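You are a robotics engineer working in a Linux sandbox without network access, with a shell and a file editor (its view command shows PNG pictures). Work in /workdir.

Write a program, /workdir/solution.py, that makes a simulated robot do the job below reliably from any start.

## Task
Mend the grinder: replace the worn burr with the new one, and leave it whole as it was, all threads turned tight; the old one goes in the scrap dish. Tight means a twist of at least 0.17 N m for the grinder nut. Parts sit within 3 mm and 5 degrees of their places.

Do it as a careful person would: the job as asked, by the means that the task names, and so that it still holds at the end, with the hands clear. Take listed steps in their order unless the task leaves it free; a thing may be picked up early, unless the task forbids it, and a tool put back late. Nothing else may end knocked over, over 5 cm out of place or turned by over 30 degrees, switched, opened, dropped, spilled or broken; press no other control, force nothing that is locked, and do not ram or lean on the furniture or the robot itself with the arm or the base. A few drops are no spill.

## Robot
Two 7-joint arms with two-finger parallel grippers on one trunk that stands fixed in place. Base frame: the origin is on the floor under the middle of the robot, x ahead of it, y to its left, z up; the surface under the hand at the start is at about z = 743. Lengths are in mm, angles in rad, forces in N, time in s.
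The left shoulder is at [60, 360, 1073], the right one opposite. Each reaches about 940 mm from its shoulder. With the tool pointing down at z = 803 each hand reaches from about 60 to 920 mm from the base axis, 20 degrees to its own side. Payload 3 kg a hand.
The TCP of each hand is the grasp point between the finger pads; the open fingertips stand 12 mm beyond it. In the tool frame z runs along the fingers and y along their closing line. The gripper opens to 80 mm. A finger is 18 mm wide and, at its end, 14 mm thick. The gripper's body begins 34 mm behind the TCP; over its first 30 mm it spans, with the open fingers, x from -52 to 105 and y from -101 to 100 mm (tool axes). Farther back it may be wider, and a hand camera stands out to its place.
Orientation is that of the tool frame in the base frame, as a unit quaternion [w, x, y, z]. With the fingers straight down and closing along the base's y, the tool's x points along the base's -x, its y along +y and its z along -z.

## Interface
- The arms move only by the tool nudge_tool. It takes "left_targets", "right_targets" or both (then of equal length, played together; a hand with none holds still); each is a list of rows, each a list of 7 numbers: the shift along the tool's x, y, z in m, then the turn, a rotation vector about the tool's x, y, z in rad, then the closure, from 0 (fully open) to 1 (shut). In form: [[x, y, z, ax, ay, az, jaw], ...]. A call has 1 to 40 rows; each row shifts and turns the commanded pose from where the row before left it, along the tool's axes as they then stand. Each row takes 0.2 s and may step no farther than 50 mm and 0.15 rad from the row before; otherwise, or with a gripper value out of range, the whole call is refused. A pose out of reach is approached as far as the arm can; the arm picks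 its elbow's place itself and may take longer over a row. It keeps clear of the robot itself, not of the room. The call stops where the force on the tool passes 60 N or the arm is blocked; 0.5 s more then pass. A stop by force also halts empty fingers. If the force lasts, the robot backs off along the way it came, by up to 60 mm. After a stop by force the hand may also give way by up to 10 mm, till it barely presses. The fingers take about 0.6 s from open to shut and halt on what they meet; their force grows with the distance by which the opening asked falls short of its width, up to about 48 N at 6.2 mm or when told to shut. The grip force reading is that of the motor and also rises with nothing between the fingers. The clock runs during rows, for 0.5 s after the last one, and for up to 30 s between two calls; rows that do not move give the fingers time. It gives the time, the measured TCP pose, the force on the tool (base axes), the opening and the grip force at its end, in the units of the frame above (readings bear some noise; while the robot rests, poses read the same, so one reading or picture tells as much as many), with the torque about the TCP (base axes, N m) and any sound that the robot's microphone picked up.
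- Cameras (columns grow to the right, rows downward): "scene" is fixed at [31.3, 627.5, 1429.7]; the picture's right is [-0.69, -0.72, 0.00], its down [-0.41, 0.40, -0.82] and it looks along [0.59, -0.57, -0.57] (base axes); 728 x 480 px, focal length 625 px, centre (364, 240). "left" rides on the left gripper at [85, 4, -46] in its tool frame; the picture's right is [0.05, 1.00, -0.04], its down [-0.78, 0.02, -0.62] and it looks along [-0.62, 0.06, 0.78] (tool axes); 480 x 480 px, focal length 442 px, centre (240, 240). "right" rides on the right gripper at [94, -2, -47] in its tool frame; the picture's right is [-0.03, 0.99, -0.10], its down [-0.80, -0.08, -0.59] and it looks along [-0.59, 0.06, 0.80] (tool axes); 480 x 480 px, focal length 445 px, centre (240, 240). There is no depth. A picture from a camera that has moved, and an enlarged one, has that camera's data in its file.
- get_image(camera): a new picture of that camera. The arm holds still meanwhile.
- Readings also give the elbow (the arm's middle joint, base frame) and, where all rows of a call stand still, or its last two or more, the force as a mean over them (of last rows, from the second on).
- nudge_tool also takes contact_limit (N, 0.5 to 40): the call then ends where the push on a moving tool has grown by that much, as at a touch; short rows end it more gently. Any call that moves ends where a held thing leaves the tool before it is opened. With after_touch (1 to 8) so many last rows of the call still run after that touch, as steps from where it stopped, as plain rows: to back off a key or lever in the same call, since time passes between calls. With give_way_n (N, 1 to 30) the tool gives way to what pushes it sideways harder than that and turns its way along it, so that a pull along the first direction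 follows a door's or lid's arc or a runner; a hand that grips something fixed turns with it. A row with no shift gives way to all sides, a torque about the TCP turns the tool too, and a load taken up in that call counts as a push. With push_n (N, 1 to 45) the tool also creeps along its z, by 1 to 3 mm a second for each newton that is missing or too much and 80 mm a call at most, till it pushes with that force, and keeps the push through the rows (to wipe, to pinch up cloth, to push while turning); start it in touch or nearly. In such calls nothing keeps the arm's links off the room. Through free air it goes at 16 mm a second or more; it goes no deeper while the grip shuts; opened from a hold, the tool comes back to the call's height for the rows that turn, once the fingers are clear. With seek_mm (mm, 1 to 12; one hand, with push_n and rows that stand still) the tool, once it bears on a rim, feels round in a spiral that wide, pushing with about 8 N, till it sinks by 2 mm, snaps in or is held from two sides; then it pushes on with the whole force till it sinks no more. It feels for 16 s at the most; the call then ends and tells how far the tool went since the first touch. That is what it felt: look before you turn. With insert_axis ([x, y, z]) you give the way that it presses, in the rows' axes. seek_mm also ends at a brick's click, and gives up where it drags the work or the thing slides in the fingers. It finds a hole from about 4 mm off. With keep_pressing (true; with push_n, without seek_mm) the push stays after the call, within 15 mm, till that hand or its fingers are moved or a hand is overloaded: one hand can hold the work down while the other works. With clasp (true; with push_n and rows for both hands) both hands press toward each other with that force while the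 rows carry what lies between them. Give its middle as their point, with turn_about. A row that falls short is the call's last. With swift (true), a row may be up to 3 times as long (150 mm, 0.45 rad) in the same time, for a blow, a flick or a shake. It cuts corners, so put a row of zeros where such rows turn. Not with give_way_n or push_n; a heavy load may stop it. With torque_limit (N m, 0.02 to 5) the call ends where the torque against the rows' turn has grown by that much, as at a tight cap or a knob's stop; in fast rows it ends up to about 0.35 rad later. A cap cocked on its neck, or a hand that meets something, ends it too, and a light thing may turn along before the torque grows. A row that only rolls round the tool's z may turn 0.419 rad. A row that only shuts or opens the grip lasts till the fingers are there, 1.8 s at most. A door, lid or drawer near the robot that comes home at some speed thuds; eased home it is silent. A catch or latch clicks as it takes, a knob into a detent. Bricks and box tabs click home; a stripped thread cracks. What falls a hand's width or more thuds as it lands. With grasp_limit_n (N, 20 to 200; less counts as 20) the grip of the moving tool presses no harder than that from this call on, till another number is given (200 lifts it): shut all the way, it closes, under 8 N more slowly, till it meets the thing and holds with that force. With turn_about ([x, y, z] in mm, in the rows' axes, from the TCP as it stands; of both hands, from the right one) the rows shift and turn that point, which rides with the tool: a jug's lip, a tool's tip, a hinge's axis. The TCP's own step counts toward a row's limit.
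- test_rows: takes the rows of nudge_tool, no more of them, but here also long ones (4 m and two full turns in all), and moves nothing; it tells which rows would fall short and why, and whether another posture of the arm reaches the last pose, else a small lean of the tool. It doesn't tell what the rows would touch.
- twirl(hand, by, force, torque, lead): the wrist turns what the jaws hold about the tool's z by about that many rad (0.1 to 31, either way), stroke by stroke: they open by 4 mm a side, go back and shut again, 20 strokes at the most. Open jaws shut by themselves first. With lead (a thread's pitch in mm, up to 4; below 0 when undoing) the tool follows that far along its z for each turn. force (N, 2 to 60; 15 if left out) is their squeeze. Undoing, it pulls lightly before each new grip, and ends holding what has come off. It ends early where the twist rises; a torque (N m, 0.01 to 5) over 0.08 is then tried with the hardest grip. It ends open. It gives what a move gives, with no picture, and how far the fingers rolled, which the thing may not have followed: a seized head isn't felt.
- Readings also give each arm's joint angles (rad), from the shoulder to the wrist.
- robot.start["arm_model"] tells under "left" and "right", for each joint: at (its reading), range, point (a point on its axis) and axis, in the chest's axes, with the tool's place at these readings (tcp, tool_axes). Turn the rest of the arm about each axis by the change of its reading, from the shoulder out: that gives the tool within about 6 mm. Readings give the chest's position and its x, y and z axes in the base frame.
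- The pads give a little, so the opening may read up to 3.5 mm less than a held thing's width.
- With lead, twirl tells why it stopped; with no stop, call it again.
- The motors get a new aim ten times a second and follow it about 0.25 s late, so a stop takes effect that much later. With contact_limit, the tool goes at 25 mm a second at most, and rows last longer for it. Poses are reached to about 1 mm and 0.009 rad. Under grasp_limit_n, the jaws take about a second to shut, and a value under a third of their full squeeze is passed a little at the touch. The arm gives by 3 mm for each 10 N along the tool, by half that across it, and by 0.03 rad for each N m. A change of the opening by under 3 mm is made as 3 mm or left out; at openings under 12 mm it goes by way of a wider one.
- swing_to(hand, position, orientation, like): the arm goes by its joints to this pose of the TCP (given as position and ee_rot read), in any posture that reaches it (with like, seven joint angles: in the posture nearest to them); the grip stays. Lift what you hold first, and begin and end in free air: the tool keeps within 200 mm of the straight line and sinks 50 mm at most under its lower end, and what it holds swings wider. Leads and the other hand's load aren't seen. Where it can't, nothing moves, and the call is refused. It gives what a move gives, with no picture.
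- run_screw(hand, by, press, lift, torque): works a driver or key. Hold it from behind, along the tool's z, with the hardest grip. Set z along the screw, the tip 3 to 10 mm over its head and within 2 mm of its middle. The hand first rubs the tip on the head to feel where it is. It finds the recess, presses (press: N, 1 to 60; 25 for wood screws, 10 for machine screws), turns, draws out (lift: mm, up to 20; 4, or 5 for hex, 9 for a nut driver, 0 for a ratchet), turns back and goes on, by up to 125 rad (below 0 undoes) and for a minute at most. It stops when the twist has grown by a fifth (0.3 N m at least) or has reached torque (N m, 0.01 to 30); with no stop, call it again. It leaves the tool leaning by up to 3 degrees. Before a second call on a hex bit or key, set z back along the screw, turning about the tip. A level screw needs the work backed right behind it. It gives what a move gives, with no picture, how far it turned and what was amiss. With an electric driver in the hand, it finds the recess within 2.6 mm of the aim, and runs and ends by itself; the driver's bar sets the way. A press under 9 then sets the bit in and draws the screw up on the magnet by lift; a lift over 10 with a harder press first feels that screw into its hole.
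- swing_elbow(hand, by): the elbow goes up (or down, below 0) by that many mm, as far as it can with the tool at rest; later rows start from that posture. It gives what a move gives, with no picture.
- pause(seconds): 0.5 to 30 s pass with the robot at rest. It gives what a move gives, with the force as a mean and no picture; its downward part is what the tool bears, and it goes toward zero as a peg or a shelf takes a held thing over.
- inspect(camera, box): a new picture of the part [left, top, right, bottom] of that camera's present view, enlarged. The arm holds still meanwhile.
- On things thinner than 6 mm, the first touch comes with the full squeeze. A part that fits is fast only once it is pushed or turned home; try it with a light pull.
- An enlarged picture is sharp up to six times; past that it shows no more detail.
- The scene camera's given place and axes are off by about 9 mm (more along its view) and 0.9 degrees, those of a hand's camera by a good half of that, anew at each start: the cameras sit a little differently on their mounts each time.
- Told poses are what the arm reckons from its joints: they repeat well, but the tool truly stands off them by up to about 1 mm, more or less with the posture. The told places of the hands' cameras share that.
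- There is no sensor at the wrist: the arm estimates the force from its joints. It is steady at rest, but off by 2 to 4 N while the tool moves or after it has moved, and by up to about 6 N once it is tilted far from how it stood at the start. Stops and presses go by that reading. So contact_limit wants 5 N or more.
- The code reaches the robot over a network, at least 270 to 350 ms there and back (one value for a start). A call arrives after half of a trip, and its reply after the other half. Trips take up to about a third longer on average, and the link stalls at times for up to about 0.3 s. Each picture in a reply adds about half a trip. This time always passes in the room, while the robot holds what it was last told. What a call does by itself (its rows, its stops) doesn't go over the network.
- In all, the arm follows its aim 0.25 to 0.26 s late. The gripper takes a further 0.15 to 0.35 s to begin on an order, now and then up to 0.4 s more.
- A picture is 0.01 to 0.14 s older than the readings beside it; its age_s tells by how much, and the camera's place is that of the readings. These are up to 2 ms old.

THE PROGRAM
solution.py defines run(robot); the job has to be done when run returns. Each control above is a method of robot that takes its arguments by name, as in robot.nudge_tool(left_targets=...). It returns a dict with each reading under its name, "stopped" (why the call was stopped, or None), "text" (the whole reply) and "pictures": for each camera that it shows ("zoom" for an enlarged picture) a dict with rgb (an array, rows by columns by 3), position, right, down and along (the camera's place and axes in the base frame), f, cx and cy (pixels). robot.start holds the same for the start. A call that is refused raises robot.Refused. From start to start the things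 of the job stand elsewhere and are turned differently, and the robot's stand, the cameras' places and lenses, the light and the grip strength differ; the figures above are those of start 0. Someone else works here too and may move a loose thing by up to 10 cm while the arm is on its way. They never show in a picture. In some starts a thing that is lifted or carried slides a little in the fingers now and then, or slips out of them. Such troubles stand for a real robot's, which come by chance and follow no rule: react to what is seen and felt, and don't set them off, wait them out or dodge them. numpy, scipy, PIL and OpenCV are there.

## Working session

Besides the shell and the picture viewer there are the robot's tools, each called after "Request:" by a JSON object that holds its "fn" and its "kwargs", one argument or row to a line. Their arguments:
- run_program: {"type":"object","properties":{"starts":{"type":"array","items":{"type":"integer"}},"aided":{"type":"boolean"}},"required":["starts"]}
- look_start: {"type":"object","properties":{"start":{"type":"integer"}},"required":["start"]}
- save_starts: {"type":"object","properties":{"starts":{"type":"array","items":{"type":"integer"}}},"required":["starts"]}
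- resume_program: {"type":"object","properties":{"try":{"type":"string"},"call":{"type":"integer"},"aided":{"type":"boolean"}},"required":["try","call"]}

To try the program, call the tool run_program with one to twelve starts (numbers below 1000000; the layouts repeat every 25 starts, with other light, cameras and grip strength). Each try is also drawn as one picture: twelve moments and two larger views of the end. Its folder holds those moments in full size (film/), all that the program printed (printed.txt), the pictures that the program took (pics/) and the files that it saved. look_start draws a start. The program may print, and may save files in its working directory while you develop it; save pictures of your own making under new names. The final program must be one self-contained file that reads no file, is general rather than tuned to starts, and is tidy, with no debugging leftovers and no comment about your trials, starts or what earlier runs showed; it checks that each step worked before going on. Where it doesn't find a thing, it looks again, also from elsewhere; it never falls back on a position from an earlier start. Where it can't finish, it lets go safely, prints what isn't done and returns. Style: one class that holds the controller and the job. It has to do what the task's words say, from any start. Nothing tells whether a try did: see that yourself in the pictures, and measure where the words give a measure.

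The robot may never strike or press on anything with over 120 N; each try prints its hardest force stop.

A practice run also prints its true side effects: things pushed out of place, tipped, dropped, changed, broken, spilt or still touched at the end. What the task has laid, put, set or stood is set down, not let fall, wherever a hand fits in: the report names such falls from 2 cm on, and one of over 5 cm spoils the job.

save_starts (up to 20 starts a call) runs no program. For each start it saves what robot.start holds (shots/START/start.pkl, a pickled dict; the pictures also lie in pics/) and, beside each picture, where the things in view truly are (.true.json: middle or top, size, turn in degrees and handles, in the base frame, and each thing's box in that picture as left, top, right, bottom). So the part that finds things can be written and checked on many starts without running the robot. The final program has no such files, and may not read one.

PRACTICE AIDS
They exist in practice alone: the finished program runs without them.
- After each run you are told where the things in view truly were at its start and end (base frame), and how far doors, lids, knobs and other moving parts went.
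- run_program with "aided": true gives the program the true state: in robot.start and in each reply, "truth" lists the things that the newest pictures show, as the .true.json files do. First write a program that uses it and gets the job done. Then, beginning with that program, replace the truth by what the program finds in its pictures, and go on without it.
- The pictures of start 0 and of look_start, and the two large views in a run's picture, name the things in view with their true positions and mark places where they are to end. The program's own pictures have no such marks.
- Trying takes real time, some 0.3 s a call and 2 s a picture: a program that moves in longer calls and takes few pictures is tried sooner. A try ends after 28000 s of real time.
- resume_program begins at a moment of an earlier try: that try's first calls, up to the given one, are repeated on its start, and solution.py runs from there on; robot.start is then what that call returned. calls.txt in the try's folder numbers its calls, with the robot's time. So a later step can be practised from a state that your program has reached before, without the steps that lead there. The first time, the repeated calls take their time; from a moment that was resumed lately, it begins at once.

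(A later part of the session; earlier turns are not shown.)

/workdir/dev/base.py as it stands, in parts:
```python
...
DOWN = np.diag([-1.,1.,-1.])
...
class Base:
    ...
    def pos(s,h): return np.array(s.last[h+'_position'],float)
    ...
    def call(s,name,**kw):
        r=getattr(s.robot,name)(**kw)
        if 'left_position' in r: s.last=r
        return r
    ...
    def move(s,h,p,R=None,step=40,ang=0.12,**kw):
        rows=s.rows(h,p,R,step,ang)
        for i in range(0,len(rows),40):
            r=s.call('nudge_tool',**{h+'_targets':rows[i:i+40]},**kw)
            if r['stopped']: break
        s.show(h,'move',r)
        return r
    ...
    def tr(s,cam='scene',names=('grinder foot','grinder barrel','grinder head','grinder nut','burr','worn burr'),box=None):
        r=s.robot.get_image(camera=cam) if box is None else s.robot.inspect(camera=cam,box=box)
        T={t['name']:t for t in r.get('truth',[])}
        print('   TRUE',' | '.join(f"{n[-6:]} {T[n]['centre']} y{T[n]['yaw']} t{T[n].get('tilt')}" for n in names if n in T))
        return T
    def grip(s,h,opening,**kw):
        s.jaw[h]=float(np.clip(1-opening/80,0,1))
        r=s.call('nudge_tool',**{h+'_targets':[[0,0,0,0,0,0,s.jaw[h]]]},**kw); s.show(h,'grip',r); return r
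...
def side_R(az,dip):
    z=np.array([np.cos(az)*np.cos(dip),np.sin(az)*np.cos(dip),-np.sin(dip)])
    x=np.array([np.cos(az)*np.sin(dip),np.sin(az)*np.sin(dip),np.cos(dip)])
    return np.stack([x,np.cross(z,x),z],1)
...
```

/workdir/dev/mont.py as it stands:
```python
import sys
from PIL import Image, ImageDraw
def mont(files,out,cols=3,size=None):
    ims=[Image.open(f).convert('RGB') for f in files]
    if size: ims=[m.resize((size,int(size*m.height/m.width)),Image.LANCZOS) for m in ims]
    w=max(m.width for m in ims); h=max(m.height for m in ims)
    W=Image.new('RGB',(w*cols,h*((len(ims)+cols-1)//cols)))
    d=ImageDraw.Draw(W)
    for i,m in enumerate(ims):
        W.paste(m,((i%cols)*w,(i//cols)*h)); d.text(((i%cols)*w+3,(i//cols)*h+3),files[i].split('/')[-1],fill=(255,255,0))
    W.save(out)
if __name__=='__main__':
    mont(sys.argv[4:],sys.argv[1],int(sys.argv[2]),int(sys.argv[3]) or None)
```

Request:
{"fn": "resume_program", "kwargs": {
  "try": "010_start12",
  "call": 154,
  "aided": true
}}

```text
start 12: the program ran to its end; ended at 526 s after 94 calls; force stops 1, the hardest at 60 N; side effects: mill nut is still touched; picture: runs/012_start12/film.png
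truly, at the start (base frame, mm): grinder foot middle [513.0, 28.0, 818.0], turned -41.0 degrees; burr middle [336.0, 95.0, 751.0], turned -8.0 degrees; grinder barrel middle [513.0, 28.0, 806.0], turned -41.0 degrees; grinder head middle [513.0, 28.0, 868.0], turned -41.0 degrees; grinder nut middle [513.0, 28.0, 897.0], turned -41.0 degrees; mill scrap top [521.0, 143.0, 742.0], turned -74.0 degrees; scrap dish middle [521.0, 143.0, 744.0], turned -74.0 degrees; box leaflet middle [913.0, -312.0, 874.0], turned -78.0 degrees; grinder leaflet middle [825.0, 114.0, 874.0], turned -78.0 degrees; spares dish middle [347.0, 82.0, 744.0], turned -67.0 degrees
truly, at the end (base frame, mm): grinder foot middle [509.0, 33.0, 818.0], turned 22.0 degrees; burr middle [509.0, 33.0, 768.0], turned -13.0 degrees; grinder barrel middle [690.0, 59.0, 767.0], turned 50.0 degrees; grinder head middle [509.0, 33.0, 799.0], turned 22.0 degrees; grinder nut middle [510.0, 33.0, 911.0], turned -143.0 degrees; worn burr middle [521.0, 152.0, 751.0], turned 17.0 degrees; mill scrap top [520.0, 148.0, 742.0], turned -74.0 degrees; scrap dish middle [520.0, 148.0, 744.0], turned -74.0 degrees; spares dish middle [346.0, 76.0, 744.0], turned -67.0 degrees; grinder leaflet middle [825.0, 114.0, 874.0], turned -78.0 degrees
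N']
   TRUE r foot [509.0, 33.0, 818.0] y22.0 t0 | barrel [690.0, 59.0, 767.0] y50.0 t90 | r head [509.0, 33.0, 799.0] y22.0 t1 | er nut [369.0, -331.0, 746.0] y-144.0 t0 | burr [509.0, 33.0, 768.0] y-13.0 t0 | n burr [521.0, 152.0, 751.0] y17.0 t0
[512.5] move right pos [369.7, -330.9, 751.8] q [0.003, -0.004, 1.0, 0.0] F [-1.6, 0.9, 1.1] T [0.0, -0.16, -0.08] open 40.1 0.1 J [ 0.   0.3 -0.2  2.8 -1.  -0.1  0.8] 
      ['stops so far: 1, the hardest at 60 N']
[513.5] move right pos [368.2, -330.5, 753.0] q [-0.001, 0.0, 1.0, 0.002] F [-0.4, 0.3, 1.4] T [0.03, -0.13, -0.25] open 40.1 0.1 J [-0.   0.3 -0.1  2.8 -0.9 -0.   0.8] 
      ['stops so far: 1, the hardest at 60 N']
[514.9] grip right pos [368.3, -330.6, 752.8] q [-0.002, 0.0, 1.0, 0.002] F [-0.1, 0.2, 1.2] T [0.02, -0.1, -0.25] open 22.1 59.1 J [-0.   0.3 -0.1  2.8 -0.9 -0.   0.8] 
      ['stops so far: 1, the hardest at 60 N']
[517.8] move right pos [370.4, -330.1, 936.9] q [-0.001, 0.0, 1.0, -0.002] F [-1.1, -0.5, -0.8] T [0.07, -0.1, -0.15] open 22.1 58.8 J [-0.4 -0.6  0.6  2.9  0.5  0.8 -0.2] 
      ['stops so far: 1, the hardest at 60 N']
[521.3] move right pos [510.1, 31.5, 939.2] q [0.0, 0.002, 1.0, -0.001] F [-0.3, -0.6, 0.0] T [0.01, -0.11, -0.05] open 22.1 58.8 J [-0.2  0.5  1.   2.  -0.5  0.9  1.1] 
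      ['stops so far: 1, the hardest at 60 N']
   TRUE r foot [509.0, 33.0, 818.0] y22.0 t0 | barrel [690.0, 59.0, 767.0] y50.0 t90 | r head [509.0, 33.0, 799.0] y22.0 t1 | er nut [511.0, 31.0, 932.0] y-144.0 t0 | burr [509.0, 33.0, 768.0] y-13.0 t0 | n burr [521.0, 152.0, 751.0] y17.0 t0
[523.5] move right pos [508.4, 33.7, 918.0] q [0.0, 0.002, 1.0, -0.001] F [-0.6, -0.9, 1.7] T [0.05, -0.15, -0.1] open 22.1 58.6 J [-0.1  0.5  0.9  2.  -0.6  0.9  1.1] 
      ['stops so far: 1, the hardest at 60 N']
[524.5] move right pos [509.4, 33.0, 917.8] q [0.002, -0.003, 1.0, 0.003] F [-1.3, -0.8, 1.5] T [0.12, -0.14, -0.09] open 22.1 59.3 J [-0.1  0.5  0.9  2.  -0.6  0.9  1.1] 
      ['stops so far: 1, the hardest at 60 N']
   TRUE r foot [509.0, 33.0, 818.0] y22.0 t0 | barrel [690.0, 59.0, 767.0] y50.0 t90 | r head [509.0, 33.0, 799.0] y22.0 t1 | er nut [510.0, 33.0, 911.0] y-143.0 t0 | burr [509.0, 33.0, 768.0] y-13.0 t0 | n burr [521.0, 152.0, 751.0] y17.0 t0
   TRUE r foot [509.0, 33.0, 818.0] y22.0 t0 | barrel [690.0, 59.0, 767.0] y50.0 t90 | r head [509.0, 33.0, 799.0] y22.0 t1 | er nut [510.0, 33.0, 911.0] y-143.0 t0 | burr [509.0, 33.0, 768.0] y-13.0 t0 | n burr [521.0, 152.0, 751.0] y17.0 t0
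```

```bash
cd /workdir; cat runs/012*/printed.txt | grep -E "TRUE|STOP|grip|heard|reach" | sed 's/ q \[[^]]*\]//; s/ J \[[^]]*\]//; s/ T \[[^]]*\]//; s/\.0//g; s/stopped in row//; s/(right hand): the force on the tool//' | cut -c1-230; tail -1 runs/012*/calls.txt; python3 dev/mont.py pics/a.png 7 270 $(ls runs/012*/pics/*.png | tail -28)
```

```text
[374.7] move right pos [511.1, -160.3, 765.9] F [0.4, 1.7, 1.1] open 37.4 21.1 STOP  6  changed by as muc
   TRUE r foot [511, 26, 818] y23 t0 | burr [336, 95, 751] y-8 t0 | n burr [511, -163, 747] y18 t0
[376.3] grip right pos [510.3, -159.8, 766] F [1, 1.4, 0.8] open 60.5 0.1 
   TRUE r foot [511, 26, 818] y23 t0 | burr [336, 95, 751] y-8 t0 | n burr [510, -163, 747] y18 t0
[385.5] grip right pos [510.2, -163.5, 752.7] F [-1, 0.1, 1.3] open 37.7 22.6 
[394] move right pos [521.2, 149.4, 756.9] F [-1.5, -0.2, 2.3] open 37.7 23.1 STOP  8  changed by as muc
[395.4] grip right pos [521.2, 149.4, 756.9] F [-1.4, -0.1, 2] open 59.8 0 
   TRUE r foot [511, 26, 818] y23 t0 | burr [336, 95, 751] y-8 t0 | n burr [521, 152, 751] y17 t0
[402.7] move right pos [336.8, 95.4, 762.7] F [-0.5, 0.1, 2] open 59.8 0 STOP  2  passed its limit 
[405.2] grip right pos [336.6, 95, 762.9] F [-0.5, -0.3, -0.7] open 38.1 22.4 
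[414.1] move right pos [510.4, -158.5, 758.9] F [-0.8, 0.1, 1.7] open 38.1 21.9 STOP  6  changed by as muc
[416.2] grip right pos [509.5, -159.7, 758.8] F [-0.8, 0.2, 0.5] open 60.2 0 
   TRUE r foot [511, 26, 818] y23 t0 | burr [509, -160, 747] y-9 t0
[427] grip right pos [509.5, -162.7, 756.8] F [1.4, 0.6, 1.6] open 38.1 22.1 
   TRUE r foot [511, 26, 818] y23 t0 | burr [510, -154, 929] y-9 t14 | n burr [521, 152, 751] y17 t0
   TRUE r foot [511, 26, 818] y23 t0 | burr [510, 27, 930] y-9 t14 | n burr [521, 152, 751] y17 t0
   TRUE r foot [511, 26, 818] y23 t0 | burr [510, 30, 803] y-9 t14 | n burr [521, 152, 751] y17 t0
[444.3] move right pos [510.7, 24.6, 779.3] F [1.2, 0.8, 0.8] open 37.7 21.2 STOP  19  changed by as mu
   TRUE r foot [510, 29, 818] y22 t0 | burr [510, 29, 771] y-10 t7 | n burr [521, 152, 751] y17 t0
[446.9] grip right pos [510.5, 23.6, 779.1] F [0.9, 0.7, 1.2] open 59.8 0.1 
   TRUE r foot [510, 29, 818] y22 t0 | burr [510, 29, 768] y-12 t0 | n burr [521, 152, 751] y17 t0
   TRUE r foot [510, 29, 818] y22 t0 | barrel [619, -376, 786] y19 t0 | burr [510, 29, 768] y-12 t0
[459.4] grip right pos [618.4, -380.5, 785] F [0.9, 1.2, 1.6] open 55.1 59.6 
   TRUE r foot [510, 29, 818] y22 t0 | barrel [618, -375, 786] y18 t1 | burr [510, 29, 768] y-12 t0
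   TRUE r foot [510, 29, 818] y22 t0 | barrel [620, -373, 964] y19 t0 | burr [510, 29, 768] y-12 t0 | n burr [521, 152, 751] y17 t0
[464.9] move right pos [532.2, -57.4, 962.9] F [1.7, 1, 0.7] open 0 36 STOP  9 (right hand): the held thing left the tool; the comma
      ['heard: thud', 'stops so far: 1, the hardest at 60 N']
   TRUE r foot [510, 30, 818] y22 t0 | barrel [670, 30, 768] y52 t90 | burr [510, 29, 768] y-12 t0 | n burr [521, 152, 751] y17 t0
   TRUE r foot [510, 30, 818] y22 t0 | barrel [690, 59, 767] y50 t90 | r head [440, -399, 759] y22 t0 | er nut [369, -331, 746] y-144 t0 | burr [510, 29, 768] y-12 t0 | n burr [521, 152, 751] y17 t0
[472.8] move right pos [512.5, 17.7, 845.6] F [2.2, -1, 1.1] open 0 41.5 STOP  30  changed by as mu
   TRUE r foot [510, 34, 819] y22 t2 | barrel [690, 59, 767] y50 t90 | burr [510, 33, 769] y-12 t2 | n burr [521, 152, 751] y17 t0
[475.8] move right pos [512, 19, 833.5] F [1.7, -1.7, -0.1] open 0 42.3 STOP  9  changed by as muc
   TRUE r foot [510, 35, 819] y22 t2 | barrel [690, 59, 767] y50 t90 | burr [510, 35, 769] y-12 t2 | n burr [521, 152, 751] y17 t0
[477.8] grip right pos [511.4, 19.8, 833] F [1.9, 1.4, -0.3] open 79.9 0 
   TRUE r foot [509, 33, 818] y22 t0 | barrel [690, 59, 767] y50 t90 | burr [509, 33, 768] y-13 t0 | n burr [521, 152, 751] y17 t0
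   TRUE r foot [509, 33, 818] y22 t0 | barrel [690, 59, 767] y50 t90 | r head [440, -399, 759] y22 t0 | burr [509, 33, 768] y-13 t0 | n burr [521, 152, 751] y17 t0
[490.6] grip right pos [439.5, -398.9, 759.7] F [-1.1, -0.2, 1.4] open 57.5 58.6 
   TRUE r foot [509, 33, 818] y22 t0 | barrel [690, 59, 767] y50 t90 | r head [512, 26, 946] y22 t1 | burr [509, 33, 768] y-13 t0 | n burr [521, 152, 751] y17 t0
   TRUE r foot [509, 33, 818] y22 t0 | barrel [690, 59, 767] y50 t90 | r head [510, 33, 925] y22 t1 | burr [509, 33, 768] y-13 t0 | n burr [521, 152, 751] y17 t0
   TRUE r foot [509, 33, 818] y22 t0 | barrel [690, 59, 767] y50 t90 | r head [510, 32, 925] y22 t1 | burr [509, 33, 768] y-13 t0 | n burr [521, 152, 751] y17 t0
[502.5] move right pos [509.2, 33.3, 903.6] F [0, -1.3, 1.1] open 57.5 59.1 STOP  14  changed by as mu
   TRUE r foot [509, 33, 818] y22 t0 | barrel [690, 59, 767] y50 t90 | r head [510, 33, 903] y22 t1 | burr [509, 33, 768] y-13 t0 | n burr [521, 152, 751] y17 t0
[504.4] grip right pos [508.6, 32.4, 903.7] F [-0.3, -0.4, 2] open 79.9 0 
      ['heard: thud', 'stops so far: 1, the hardest at 60 N']
   TRUE r foot [509, 33, 818] y22 t0 | barrel [690, 59, 767] y50 t90 | r head [509, 33, 799] y22 t1 | burr [509, 33, 768] y-13 t0 | n burr [521, 152, 751] y17 t0
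   TRUE r foot [509, 33, 818] y22 t0 | barrel [690, 59, 767] y50 t90 | r head [509, 33, 799] y22 t1 | er nut [369, -331, 746] y-144 t0 | burr [509, 33, 768] y-13 t0 | n burr [521, 152, 751] y17 t0
[514.9] grip right pos [368.3, -330.6, 752.8] F [-0.1, 0.2, 1.2] open 22.1 59.1 
   TRUE r foot [509, 33, 818] y22 t0 | barrel [690, 59, 767] y50 t90 | r head [509, 33, 799] y22 t1 | er nut [511, 31, 932] y-144 t0 | burr [509, 33, 768] y-13 t0 | n burr [521, 152, 751] y17 t0
   TRUE r foot [509, 33, 818] y22 t0 | barrel [690, 59, 767] y50 t90 | r head [509, 33, 799] y22 t1 | er nut [510, 33, 911] y-143 t0 | burr [509, 33, 768] y-13 t0 | n burr [521, 152, 751] y17 t0
   TRUE r foot [509, 33, 818] y22 t0 | barrel [690, 59, 767] y50 t90 | r head [509, 33, 799] y22 t1 | er nut [510, 33, 911] y-143 t0 | burr [509, 33, 768] y-13 t0 | n burr [521, 152, 751] y17 t0
248 525.3 s get_image
```

View /workdir/pics/a.png

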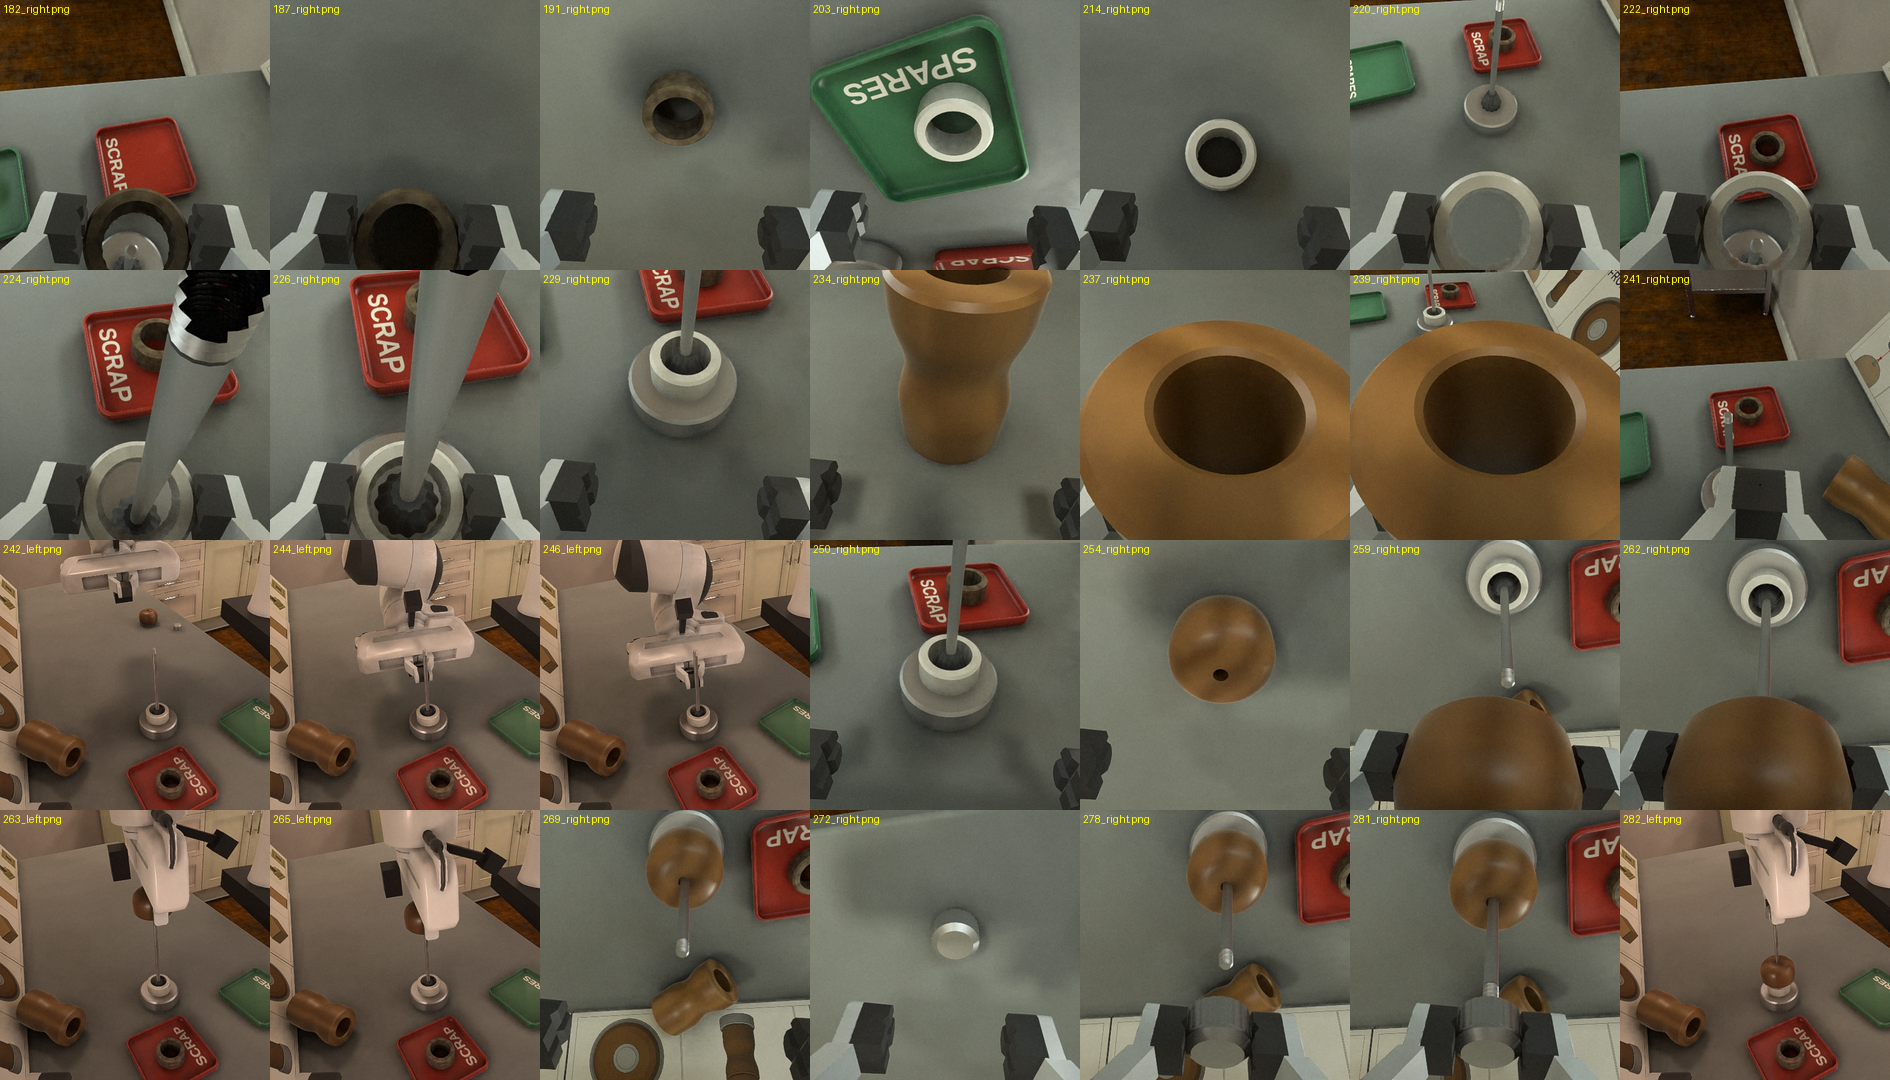

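```bash
cd /workdir
grep -E " 4(4[6-9]|5[0-9])\.[0-9] s" runs/012_start12/calls.txt | tr '\n' ';'
cat >> dev/base.py <<'EOF'
def _inh(s,h,name,cam=None):
    r=s.robot.get_image(camera=cam or h); T={t['name']:t for t in r.get('truth',[])}
    if name in T: print(f"   HELD {s.last['time_s']:.1f} {name} off",np.round(np.array(T[name]['centre'])-s.pos(h),1),'tilt',T[name]['tilt'],'open',s.last[h+'_opening'],s.last[h+'_grasp_force'])
    else: print('   HELD not seen',name)
    return T
Base.inh=_inh
EOF
cat > dev/p1.py <<'EOF'
def run(robot):
    b=Base(robot); h='right'; Z=738; b.jaw[h]=0
    S=lambda d,az=90: side_R(np.radians(az),np.radians(d))
    G=np.array([510.,29,Z]); up=lambda z: np.array([0,0,z]); n='grinder barrel'
    B=np.array([619.,-376,Z])
    b.move(h,B+[0,-1,47],S(12),step=10); b.grip(h,0,grasp_limit_n=200); b.inh(h,n); b.move(h,B+[0,-1,225],S(12)); b.inh(h,n)
    b.move(h,(B+G)/2+[0,-1,225],S(12)); b.inh(h,n)
    b.move(h,G+[0,-1,225],S(12)); T=b.inh(h,n)
    if b.last['right_opening']<30: return
    for i in range(3): b.call('pause',seconds=4); T=b.inh(h,n)
    off=np.array(T[n]['centre'])-b.pos(h); off[2]=0
    b.move(h,G-off+up(225),S(12)); 
    b.move(h,G-off+up(105),S(12),step=5,contact_limit=6); b.tr(cam='left')
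    b.move(h,G-off+up(62),S(12),step=2,contact_limit=6); b.tr(cam='left')
    b.grip(h,80); b.move(h,G+[0,-80,70],S(12)); b.tr(cam=h)
    b.move(h,G+[0,-80,230],S(12)); H=np.array([440.,-399,Z]); b.move(h,H+up(230),DOWN); b.move(h,H+up(100),DOWN); H[:2]=b.tr(cam=h)['grinder head']['centre'][:2]
    b.fine(h,H+up(22),DOWN,n=1); b.grip(h,0); b.move(h,H+up(210),DOWN); b.inh(h,'grinder head'); b.move(h,G+up(210),DOWN); T=b.inh(h,'grinder head')
    G[:2]=T['grinder foot']['centre'][:2]
    b.fine(h,G+up(188),DOWN); b.inh(h,'grinder head')
    for i in range(3):
        b.move(h,G+up(125),DOWN,step=2,contact_limit=8); b.tr(cam='left')
        if b.pos(h)[2]<Z+134: break
    b.grip(h,80); b.move(h,G+up(210),DOWN); b.tr(cam=h)
    N=np.array([369.,-331,Z]); b.move(h,N+up(210),DOWN); b.jaw[h]=0.5; b.move(h,N+up(70),DOWN); N[:2]=b.tr(cam=h)['grinder nut']['centre'][:2]
    b.fine(h,N+up(14),DOWN,n=1); b.grip(h,0); b.move(h,N+up(200),DOWN); b.inh(h,'grinder nut'); b.move(h,G+up(200),DOWN); T=b.inh(h,'grinder nut')
    G[:2]=T['grinder foot']['centre'][:2]
    b.fine(h,G+up(180),DOWN); b.tr(cam=h); b.inh(h,'grinder nut')
EOF
cat dev/base.py dev/p1.py > solution.py
```

```text
196 446.9 s nudge_tool;197 448.2 s nudge_tool;198 448.5 s get_image;199 450.3 s nudge_tool;200 453.2 s nudge_tool;201 454.8 s nudge_tool;202 455.1 s get_image;203 457.5 s nudge_tool;204 459.4 s nudge_tool;205 459.7 s get_image;
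```

```bash
cd /workdir; ls; ls dev runs; cat dev/base.py; cat dev/p1.py
```

```text
dev
pics
runs
shots
solution.py
start0
dev:
base.py
mont.py
p1.py
t1.py
t2.py
t3.py

runs:
002_start1
004_start12
005_start12
006_start12
007_start12
008_start12
009_start12
010_start12
011_start12
012_start12
import numpy as np, cv2, pickle, json
from scipy.spatial.transform import Rotation as Rot

def quat_to_R(q):
    return Rot.from_quat([q[1], q[2], q[3], q[0]]).as_matrix()
def R_to_quat(R):
    q = Rot.from_matrix(R).as_quat()
    return [float(q[3]), float(q[0]), float(q[1]), float(q[2])]
def Rz(a): return Rot.from_rotvec([0,0,a]).as_matrix()
def Ry(a): return Rot.from_rotvec([0,a,0]).as_matrix()
def Rx(a): return Rot.from_rotvec([a,0,0]).as_matrix()
DOWN = np.diag([-1.,1.,-1.])
def project(c,P):
    d=np.asarray(P,float)-c['position']
    z=d@c['along']
    return np.stack([c['cx']+c['f']*(d@c['right'])/z, c['cy']+c['f']*(d@c['down'])/z],-1)

class Base:
    def __init__(s, robot):
        s.robot=robot; s.last=robot.start; s.n=0
        s.jaw={h:float(np.clip(1-robot.start[h+'_opening']/80,0,1)) for h in ('left','right')}
    def pos(s,h): return np.array(s.last[h+'_position'],float)
    def rot(s,h): return quat_to_R(s.last[h+'_ee_rot'])
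    def call(s,name,**kw):
        r=getattr(s.robot,name)(**kw)
        if 'left_position' in r: s.last=r
        return r
    def rows(s,h,p,R=None,step=40,ang=0.12,p0=None,R0=None):
        p0=s.pos(h) if p0 is None else p0; R0=s.rot(h) if R0 is None else R0
        R=R0 if R is None else R
        rv=Rot.from_matrix(R0.T@R).as_rotvec(); d=np.asarray(p,float)-p0
        n=int(max(1,np.ceil(np.linalg.norm(d)/step),np.ceil(np.linalg.norm(rv)/ang)))
        out=[]
        for i in range(n):
            Ri=R0@Rot.from_rotvec(rv*i/n).as_matrix()
            out.append([*map(float,Ri.T@d/n/1000),*map(float,rv/n),s.jaw[h]])
        return out
    def move(s,h,p,R=None,step=40,ang=0.12,**kw):
        rows=s.rows(h,p,R,step,ang)
        for i in range(0,len(rows),40):
            r=s.call('nudge_tool',**{h+'_targets':rows[i:i+40]},**kw)
            if r['stopped']: break
        s.show(h,'move',r)
        return r
    def show(s,h,tag,r):
        print(f"[{r['time_s']:.1f}] {tag} {h} pos",r[h+'_position'],'q',r[h+'_ee_rot'],'F',r[h+'_ft_force'],'T',r[h+'_ft_torque'],'open',r[h+'_opening'],r[h+'_grasp_force'],'J',np.round(r[h+'_joint angles'],1),'STOP '+r['stopped'][:70] if r['stopped'] else '')
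        extra=[l for l in r['text'].split('\n') if not l.startswith(('left_','right_','time_s','chest')) and 'joints allow' not in l and l!=r['stopped']]
        if extra: print('     ',extra)
    def truth(s,r=None):
        r=r or s.last
        return {t['name']:t for t in r.get('truth',[])} if not isinstance(r.get('truth'),dict) else r['truth']
    def tr(s,cam='scene',names=('grinder foot','grinder barrel','grinder head','grinder nut','burr','worn burr'),box=None):
        r=s.robot.get_image(camera=cam) if box is None else s.robot.inspect(camera=cam,box=box)
        T={t['name']:t for t in r.get('truth',[])}
        print('   TRUE',' | '.join(f"{n[-6:]} {T[n]['centre']} y{T[n]['yaw']} t{T[n].get('tilt')}" for n in names if n in T))
        return T
    def grip(s,h,opening,**kw):
        s.jaw[h]=float(np.clip(1-opening/80,0,1))
        r=s.call('nudge_tool',**{h+'_targets':[[0,0,0,0,0,0,s.jaw[h]]]},**kw); s.show(h,'grip',r); return r
    def nud(s,h,rows,**kw):
        r=s.call('nudge_tool',**{h+'_targets':[[*map(float,x),s.jaw[h]] for x in rows]},**kw); s.show(h,'nudge',r); return r

def side_R(az,dip):
    z=np.array([np.cos(az)*np.cos(dip),np.sin(az)*np.cos(dip),-np.sin(dip)])
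    x=np.array([np.cos(az)*np.sin(dip),np.sin(az)*np.sin(dip),np.cos(dip)])
    return np.stack([x,np.cross(z,x),z],1)
def rodr(a,t):
    K=np.array([[0,-a[2],a[1]],[a[2],0,-a[0]],[-a[1],a[0],0]])
    return np.eye(3)+np.sin(t)*K+(1-np.cos(t))*K@K
class Kin:
    def __init__(s,start,h):
        m=start['arm_model'][h]; c=np.array(start['chest position'])
        s.q0=np.array(m['at']); s.lim=np.array(m['range']); s.P=np.array(m['point'])+c; s.A=np.array(m['axis']); s.A/=np.linalg.norm(s.A,axis=1)[:,None]
        s.tcp=np.array(m['tcp'])+c; s.R0=Rot.from_matrix(np.array(m['tool_axes']).T).as_matrix()
    def fk(s,q):
        R=np.eye(3); t=np.zeros(3); P=[];A=[]
        for i in range(7):
            p=R@s.P[i]+t; a=R@s.A[i]; P.append(p);A.append(a)
            Q=rodr(a,q[i]-s.q0[i]); R=Q@R; t=Q@(t-p)+p
        return R@s.tcp+t,R@s.R0,np.array(P),np.array(A)
    def ik(s,p,R,q,n=60):
        q=np.array(q,float)
        for i in range(n):
            t,Rt,P,A=s.fk(q)
            e=np.r_[(p-t)/300,Rot.from_matrix(R@Rt.T).as_rotvec()]
            if np.abs(e).max()<1e-3: return q
            J=np.r_[np.cross(A,t-P).T/300,A.T]
            dq=J.T@np.linalg.solve(J@J.T+1e-3*np.eye(6),e)
            q=np.clip(q+dq*min(1,0.4/np.abs(dq).max()),s.lim[:,0],s.lim[:,1])
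        return None
def _fine(s,h,p,R=None,n=3,**kw):
    r=s.move(h,p,R,**kw)
    for i in range(n):
        if r['stopped'] or np.linalg.norm(s.pos(h)-p)<0.45: break
        r=s.move(h,s.pos(h)+0.7*(np.array(p)-s.pos(h)),R)
    return r
Base.fine=_fine
def _inh(s,h,name,cam=None):
    r=s.robot.get_image(camera=cam or h); T={t['name']:t for t in r.get('truth',[])}
    if name in T: print(f"   HELD {s.last['time_s']:.1f} {name} off",np.round(np.array(T[name]['centre'])-s.pos(h),1),'tilt',T[name]['tilt'],'open',s.last[h+'_opening'],s.last[h+'_grasp_force'])
    else: print('   HELD not seen',name)
    return T
Base.inh=_inh
def run(robot):
    b=Base(robot); h='right'; Z=738; b.jaw[h]=0
    S=lambda d,az=90: side_R(np.radians(az),np.radians(d))
    G=np.array([510.,29,Z]); up=lambda z: np.array([0,0,z]); n='grinder barrel'
    B=np.array([619.,-376,Z])
    b.move(h,B+[0,-1,47],S(12),step=10); b.grip(h,0,grasp_limit_n=200); b.inh(h,n); b.move(h,B+[0,-1,225],S(12)); b.inh(h,n)
    b.move(h,(B+G)/2+[0,-1,225],S(12)); b.inh(h,n)
    b.move(h,G+[0,-1,225],S(12)); T=b.inh(h,n)
    if b.last['right_opening']<30: return
    for i in range(3): b.call('pause',seconds=4); T=b.inh(h,n)
    off=np.array(T[n]['centre'])-b.pos(h); off[2]=0
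    b.move(h,G-off+up(225),S(12)); 
    b.move(h,G-off+up(105),S(12),step=5,contact_limit=6); b.tr(cam='left')
    b.move(h,G-off+up(62),S(12),step=2,contact_limit=6); b.tr(cam='left')
    b.grip(h,80); b.move(h,G+[0,-80,70],S(12)); b.tr(cam=h)
    b.move(h,G+[0,-80,230],S(12)); H=np.array([440.,-399,Z]); b.move(h,H+up(230),DOWN); b.move(h,H+up(100),DOWN); H[:2]=b.tr(cam=h)['grinder head']['centre'][:2]
    b.fine(h,H+up(22),DOWN,n=1); b.grip(h,0); b.move(h,H+up(210),DOWN); b.inh(h,'grinder head'); b.move(h,G+up(210),DOWN); T=b.inh(h,'grinder head')
    G[:2]=T['grinder foot']['centre'][:2]
    b.fine(h,G+up(188),DOWN); b.inh(h,'grinder head')
    for i in range(3):
        b.move(h,G+up(125),DOWN,step=2,contact_limit=8); b.tr(cam='left')
        if b.pos(h)[2]<Z+134: break
    b.grip(h,80); b.move(h,G+up(210),DOWN); b.tr(cam=h)
    N=np.array([369.,-331,Z]); b.move(h,N+up(210),DOWN); b.jaw[h]=0.5; b.move(h,N+up(70),DOWN); N[:2]=b.tr(cam=h)['grinder nut']['centre'][:2]
    b.fine(h,N+up(14),DOWN,n=1); b.grip(h,0); b.move(h,N+up(200),DOWN); b.inh(h,'grinder nut'); b.move(h,G+up(200),DOWN); T=b.inh(h,'grinder nut')
    G[:2]=T['grinder foot']['centre'][:2]
    b.fine(h,G+up(180),DOWN); b.tr(cam=h); b.inh(h,'grinder nut')
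```

Request:
{"fn": "resume_program", "kwargs": {
  "try": "012_start12",
  "call": 202,
  "aided": true
}}

```text
start 12: the program crashed; ended at 529 s after 49 calls; force stops 0; side effects: none; picture: runs/013_start12/film.png
truly, at the start (base frame, mm): grinder foot middle [513.0, 28.0, 818.0], turned -41.0 degrees; burr middle [336.0, 95.0, 751.0], turned -8.0 degrees; grinder barrel middle [513.0, 28.0, 806.0], turned -41.0 degrees; grinder head middle [513.0, 28.0, 868.0], turned -41.0 degrees; grinder nut middle [513.0, 28.0, 897.0], turned -41.0 degrees; mill scrap top [521.0, 143.0, 742.0], turned -74.0 degrees; scrap dish middle [521.0, 143.0, 744.0], turned -74.0 degrees; box leaflet middle [913.0, -312.0, 874.0], turned -78.0 degrees; grinder leaflet middle [825.0, 114.0, 874.0], turned -78.0 degrees; spares dish middle [347.0, 82.0, 744.0], turned -67.0 degrees
truly, at the end (base frame, mm): 
 [0.18, 0.0, -0.14] open 0.0 45.2 J [-0.   0.5  0.8  2.  -0.4  0.8  1. ] 
[512.4] move right pos [510.0, 28.7, 927.0] q [0.003, -0.002, 1.0, 0.003] F [-1.7, -1.1, 2.0] T [0.06, -0.17, -0.1] open 0.0 45.2 J [-0.1  0.4  0.8  2.  -0.4  0.8  1. ] 
[513.4] move right pos [510.4, 28.8, 926.0] q [-0.003, 0.003, 1.0, 0.001] F [-1.6, 0.1, 2.0] T [-0.03, -0.24, -0.09] open 0.0 45.7 J [-0.1  0.5  0.8  2.  -0.4  0.8  1. ] 
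   HELD not seen grinder head
[516.8] move right pos [509.9, 29.3, 911.6] q [-0.004, 0.003, 1.0, 0.001] F [-1.1, -0.3, 0.5] T [0.02, -0.08, -0.13] open 0.0 44.8 J [-0.1  0.5  0.8  2.  -0.5  0.8  1. ] STOP stopped in row 11 (right hand): the force on the tool changed by as mu
   TRUE 
[518.7] move right pos [510.0, 29.3, 911.6] q [-0.004, 0.004, 1.0, 0.001] F [-1.6, -0.4, 1.2] T [0.04, -0.21, -0.13] open 0.0 44.8 J [-0.   0.5  0.8  2.  -0.5  0.8  1. ] STOP stopped in row 3 (right hand): the force on the tool changed by as muc
   TRUE 
[520.6] move right pos [510.0, 29.3, 911.6] q [-0.004, 0.004, 1.0, 0.001] F [-0.6, -0.4, 0.6] T [-0.03, -0.09, -0.04] open 0.0 44.8 J [-0.   0.5  0.8  2.  -0.5  0.8  1. ] STOP stopped in row 4 (right hand): the force on the tool changed by as muc
   TRUE 
[522.7] grip right pos [510.0, 29.2, 911.5] q [0.0, -0.001, 1.0, -0.001] F [-0.5, 0.2, 1.5] T [-0.07, -0.05, -0.2] open 79.9 0.0 J [-0.   0.5  0.8  2.  -0.5  0.8  1. ] 
[523.7] move right pos [509.4, 28.4, 948.0] q [0.0, 0.0, 1.0, -0.001] F [-0.1, -1.2, 0.6] T [0.09, -0.02, -0.16] open 79.9 0.1 J [-0.1  0.4  0.8  2.  -0.4  0.9  1. ] 
   TRUE 
[526.9] move right pos [368.9, -330.2, 947.7] q [0.002, 0.003, 1.0, 0.002] F [-0.9, 0.6, 0.7] T [-0.11, -0.07, -0.12] open 79.9 0.0 J [-0.3 -0.6  0.5  3.   0.4  0.8 -0.2] 
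[528.8] move right pos [367.7, -330.8, 807.7] q [-0.003, -0.002, 1.0, -0.003] F [-0.4, -0.1, 2.8] T [-0.04, -0.01, -0.04] open 40.1 0.1 J [-0.6  0.   0.6  3.  -0.2  0.1  0.2] 
   TRUE 
Traceback (most recent call last):
  File "solution.py", line 127, in run
    N=np.array([369.,-331,Z]); b.move(h,N+up(210),DOWN); b.jaw[h]=0.5; b.move(h,N+up(70),DOWN); N[:2]=b.tr(cam=h)['grinder nut']['centre'][:2]
                                                                                                      ~~~~~~~~~~~^^^^^^^^^^^^^^^
KeyError: 'grinder nut'
```

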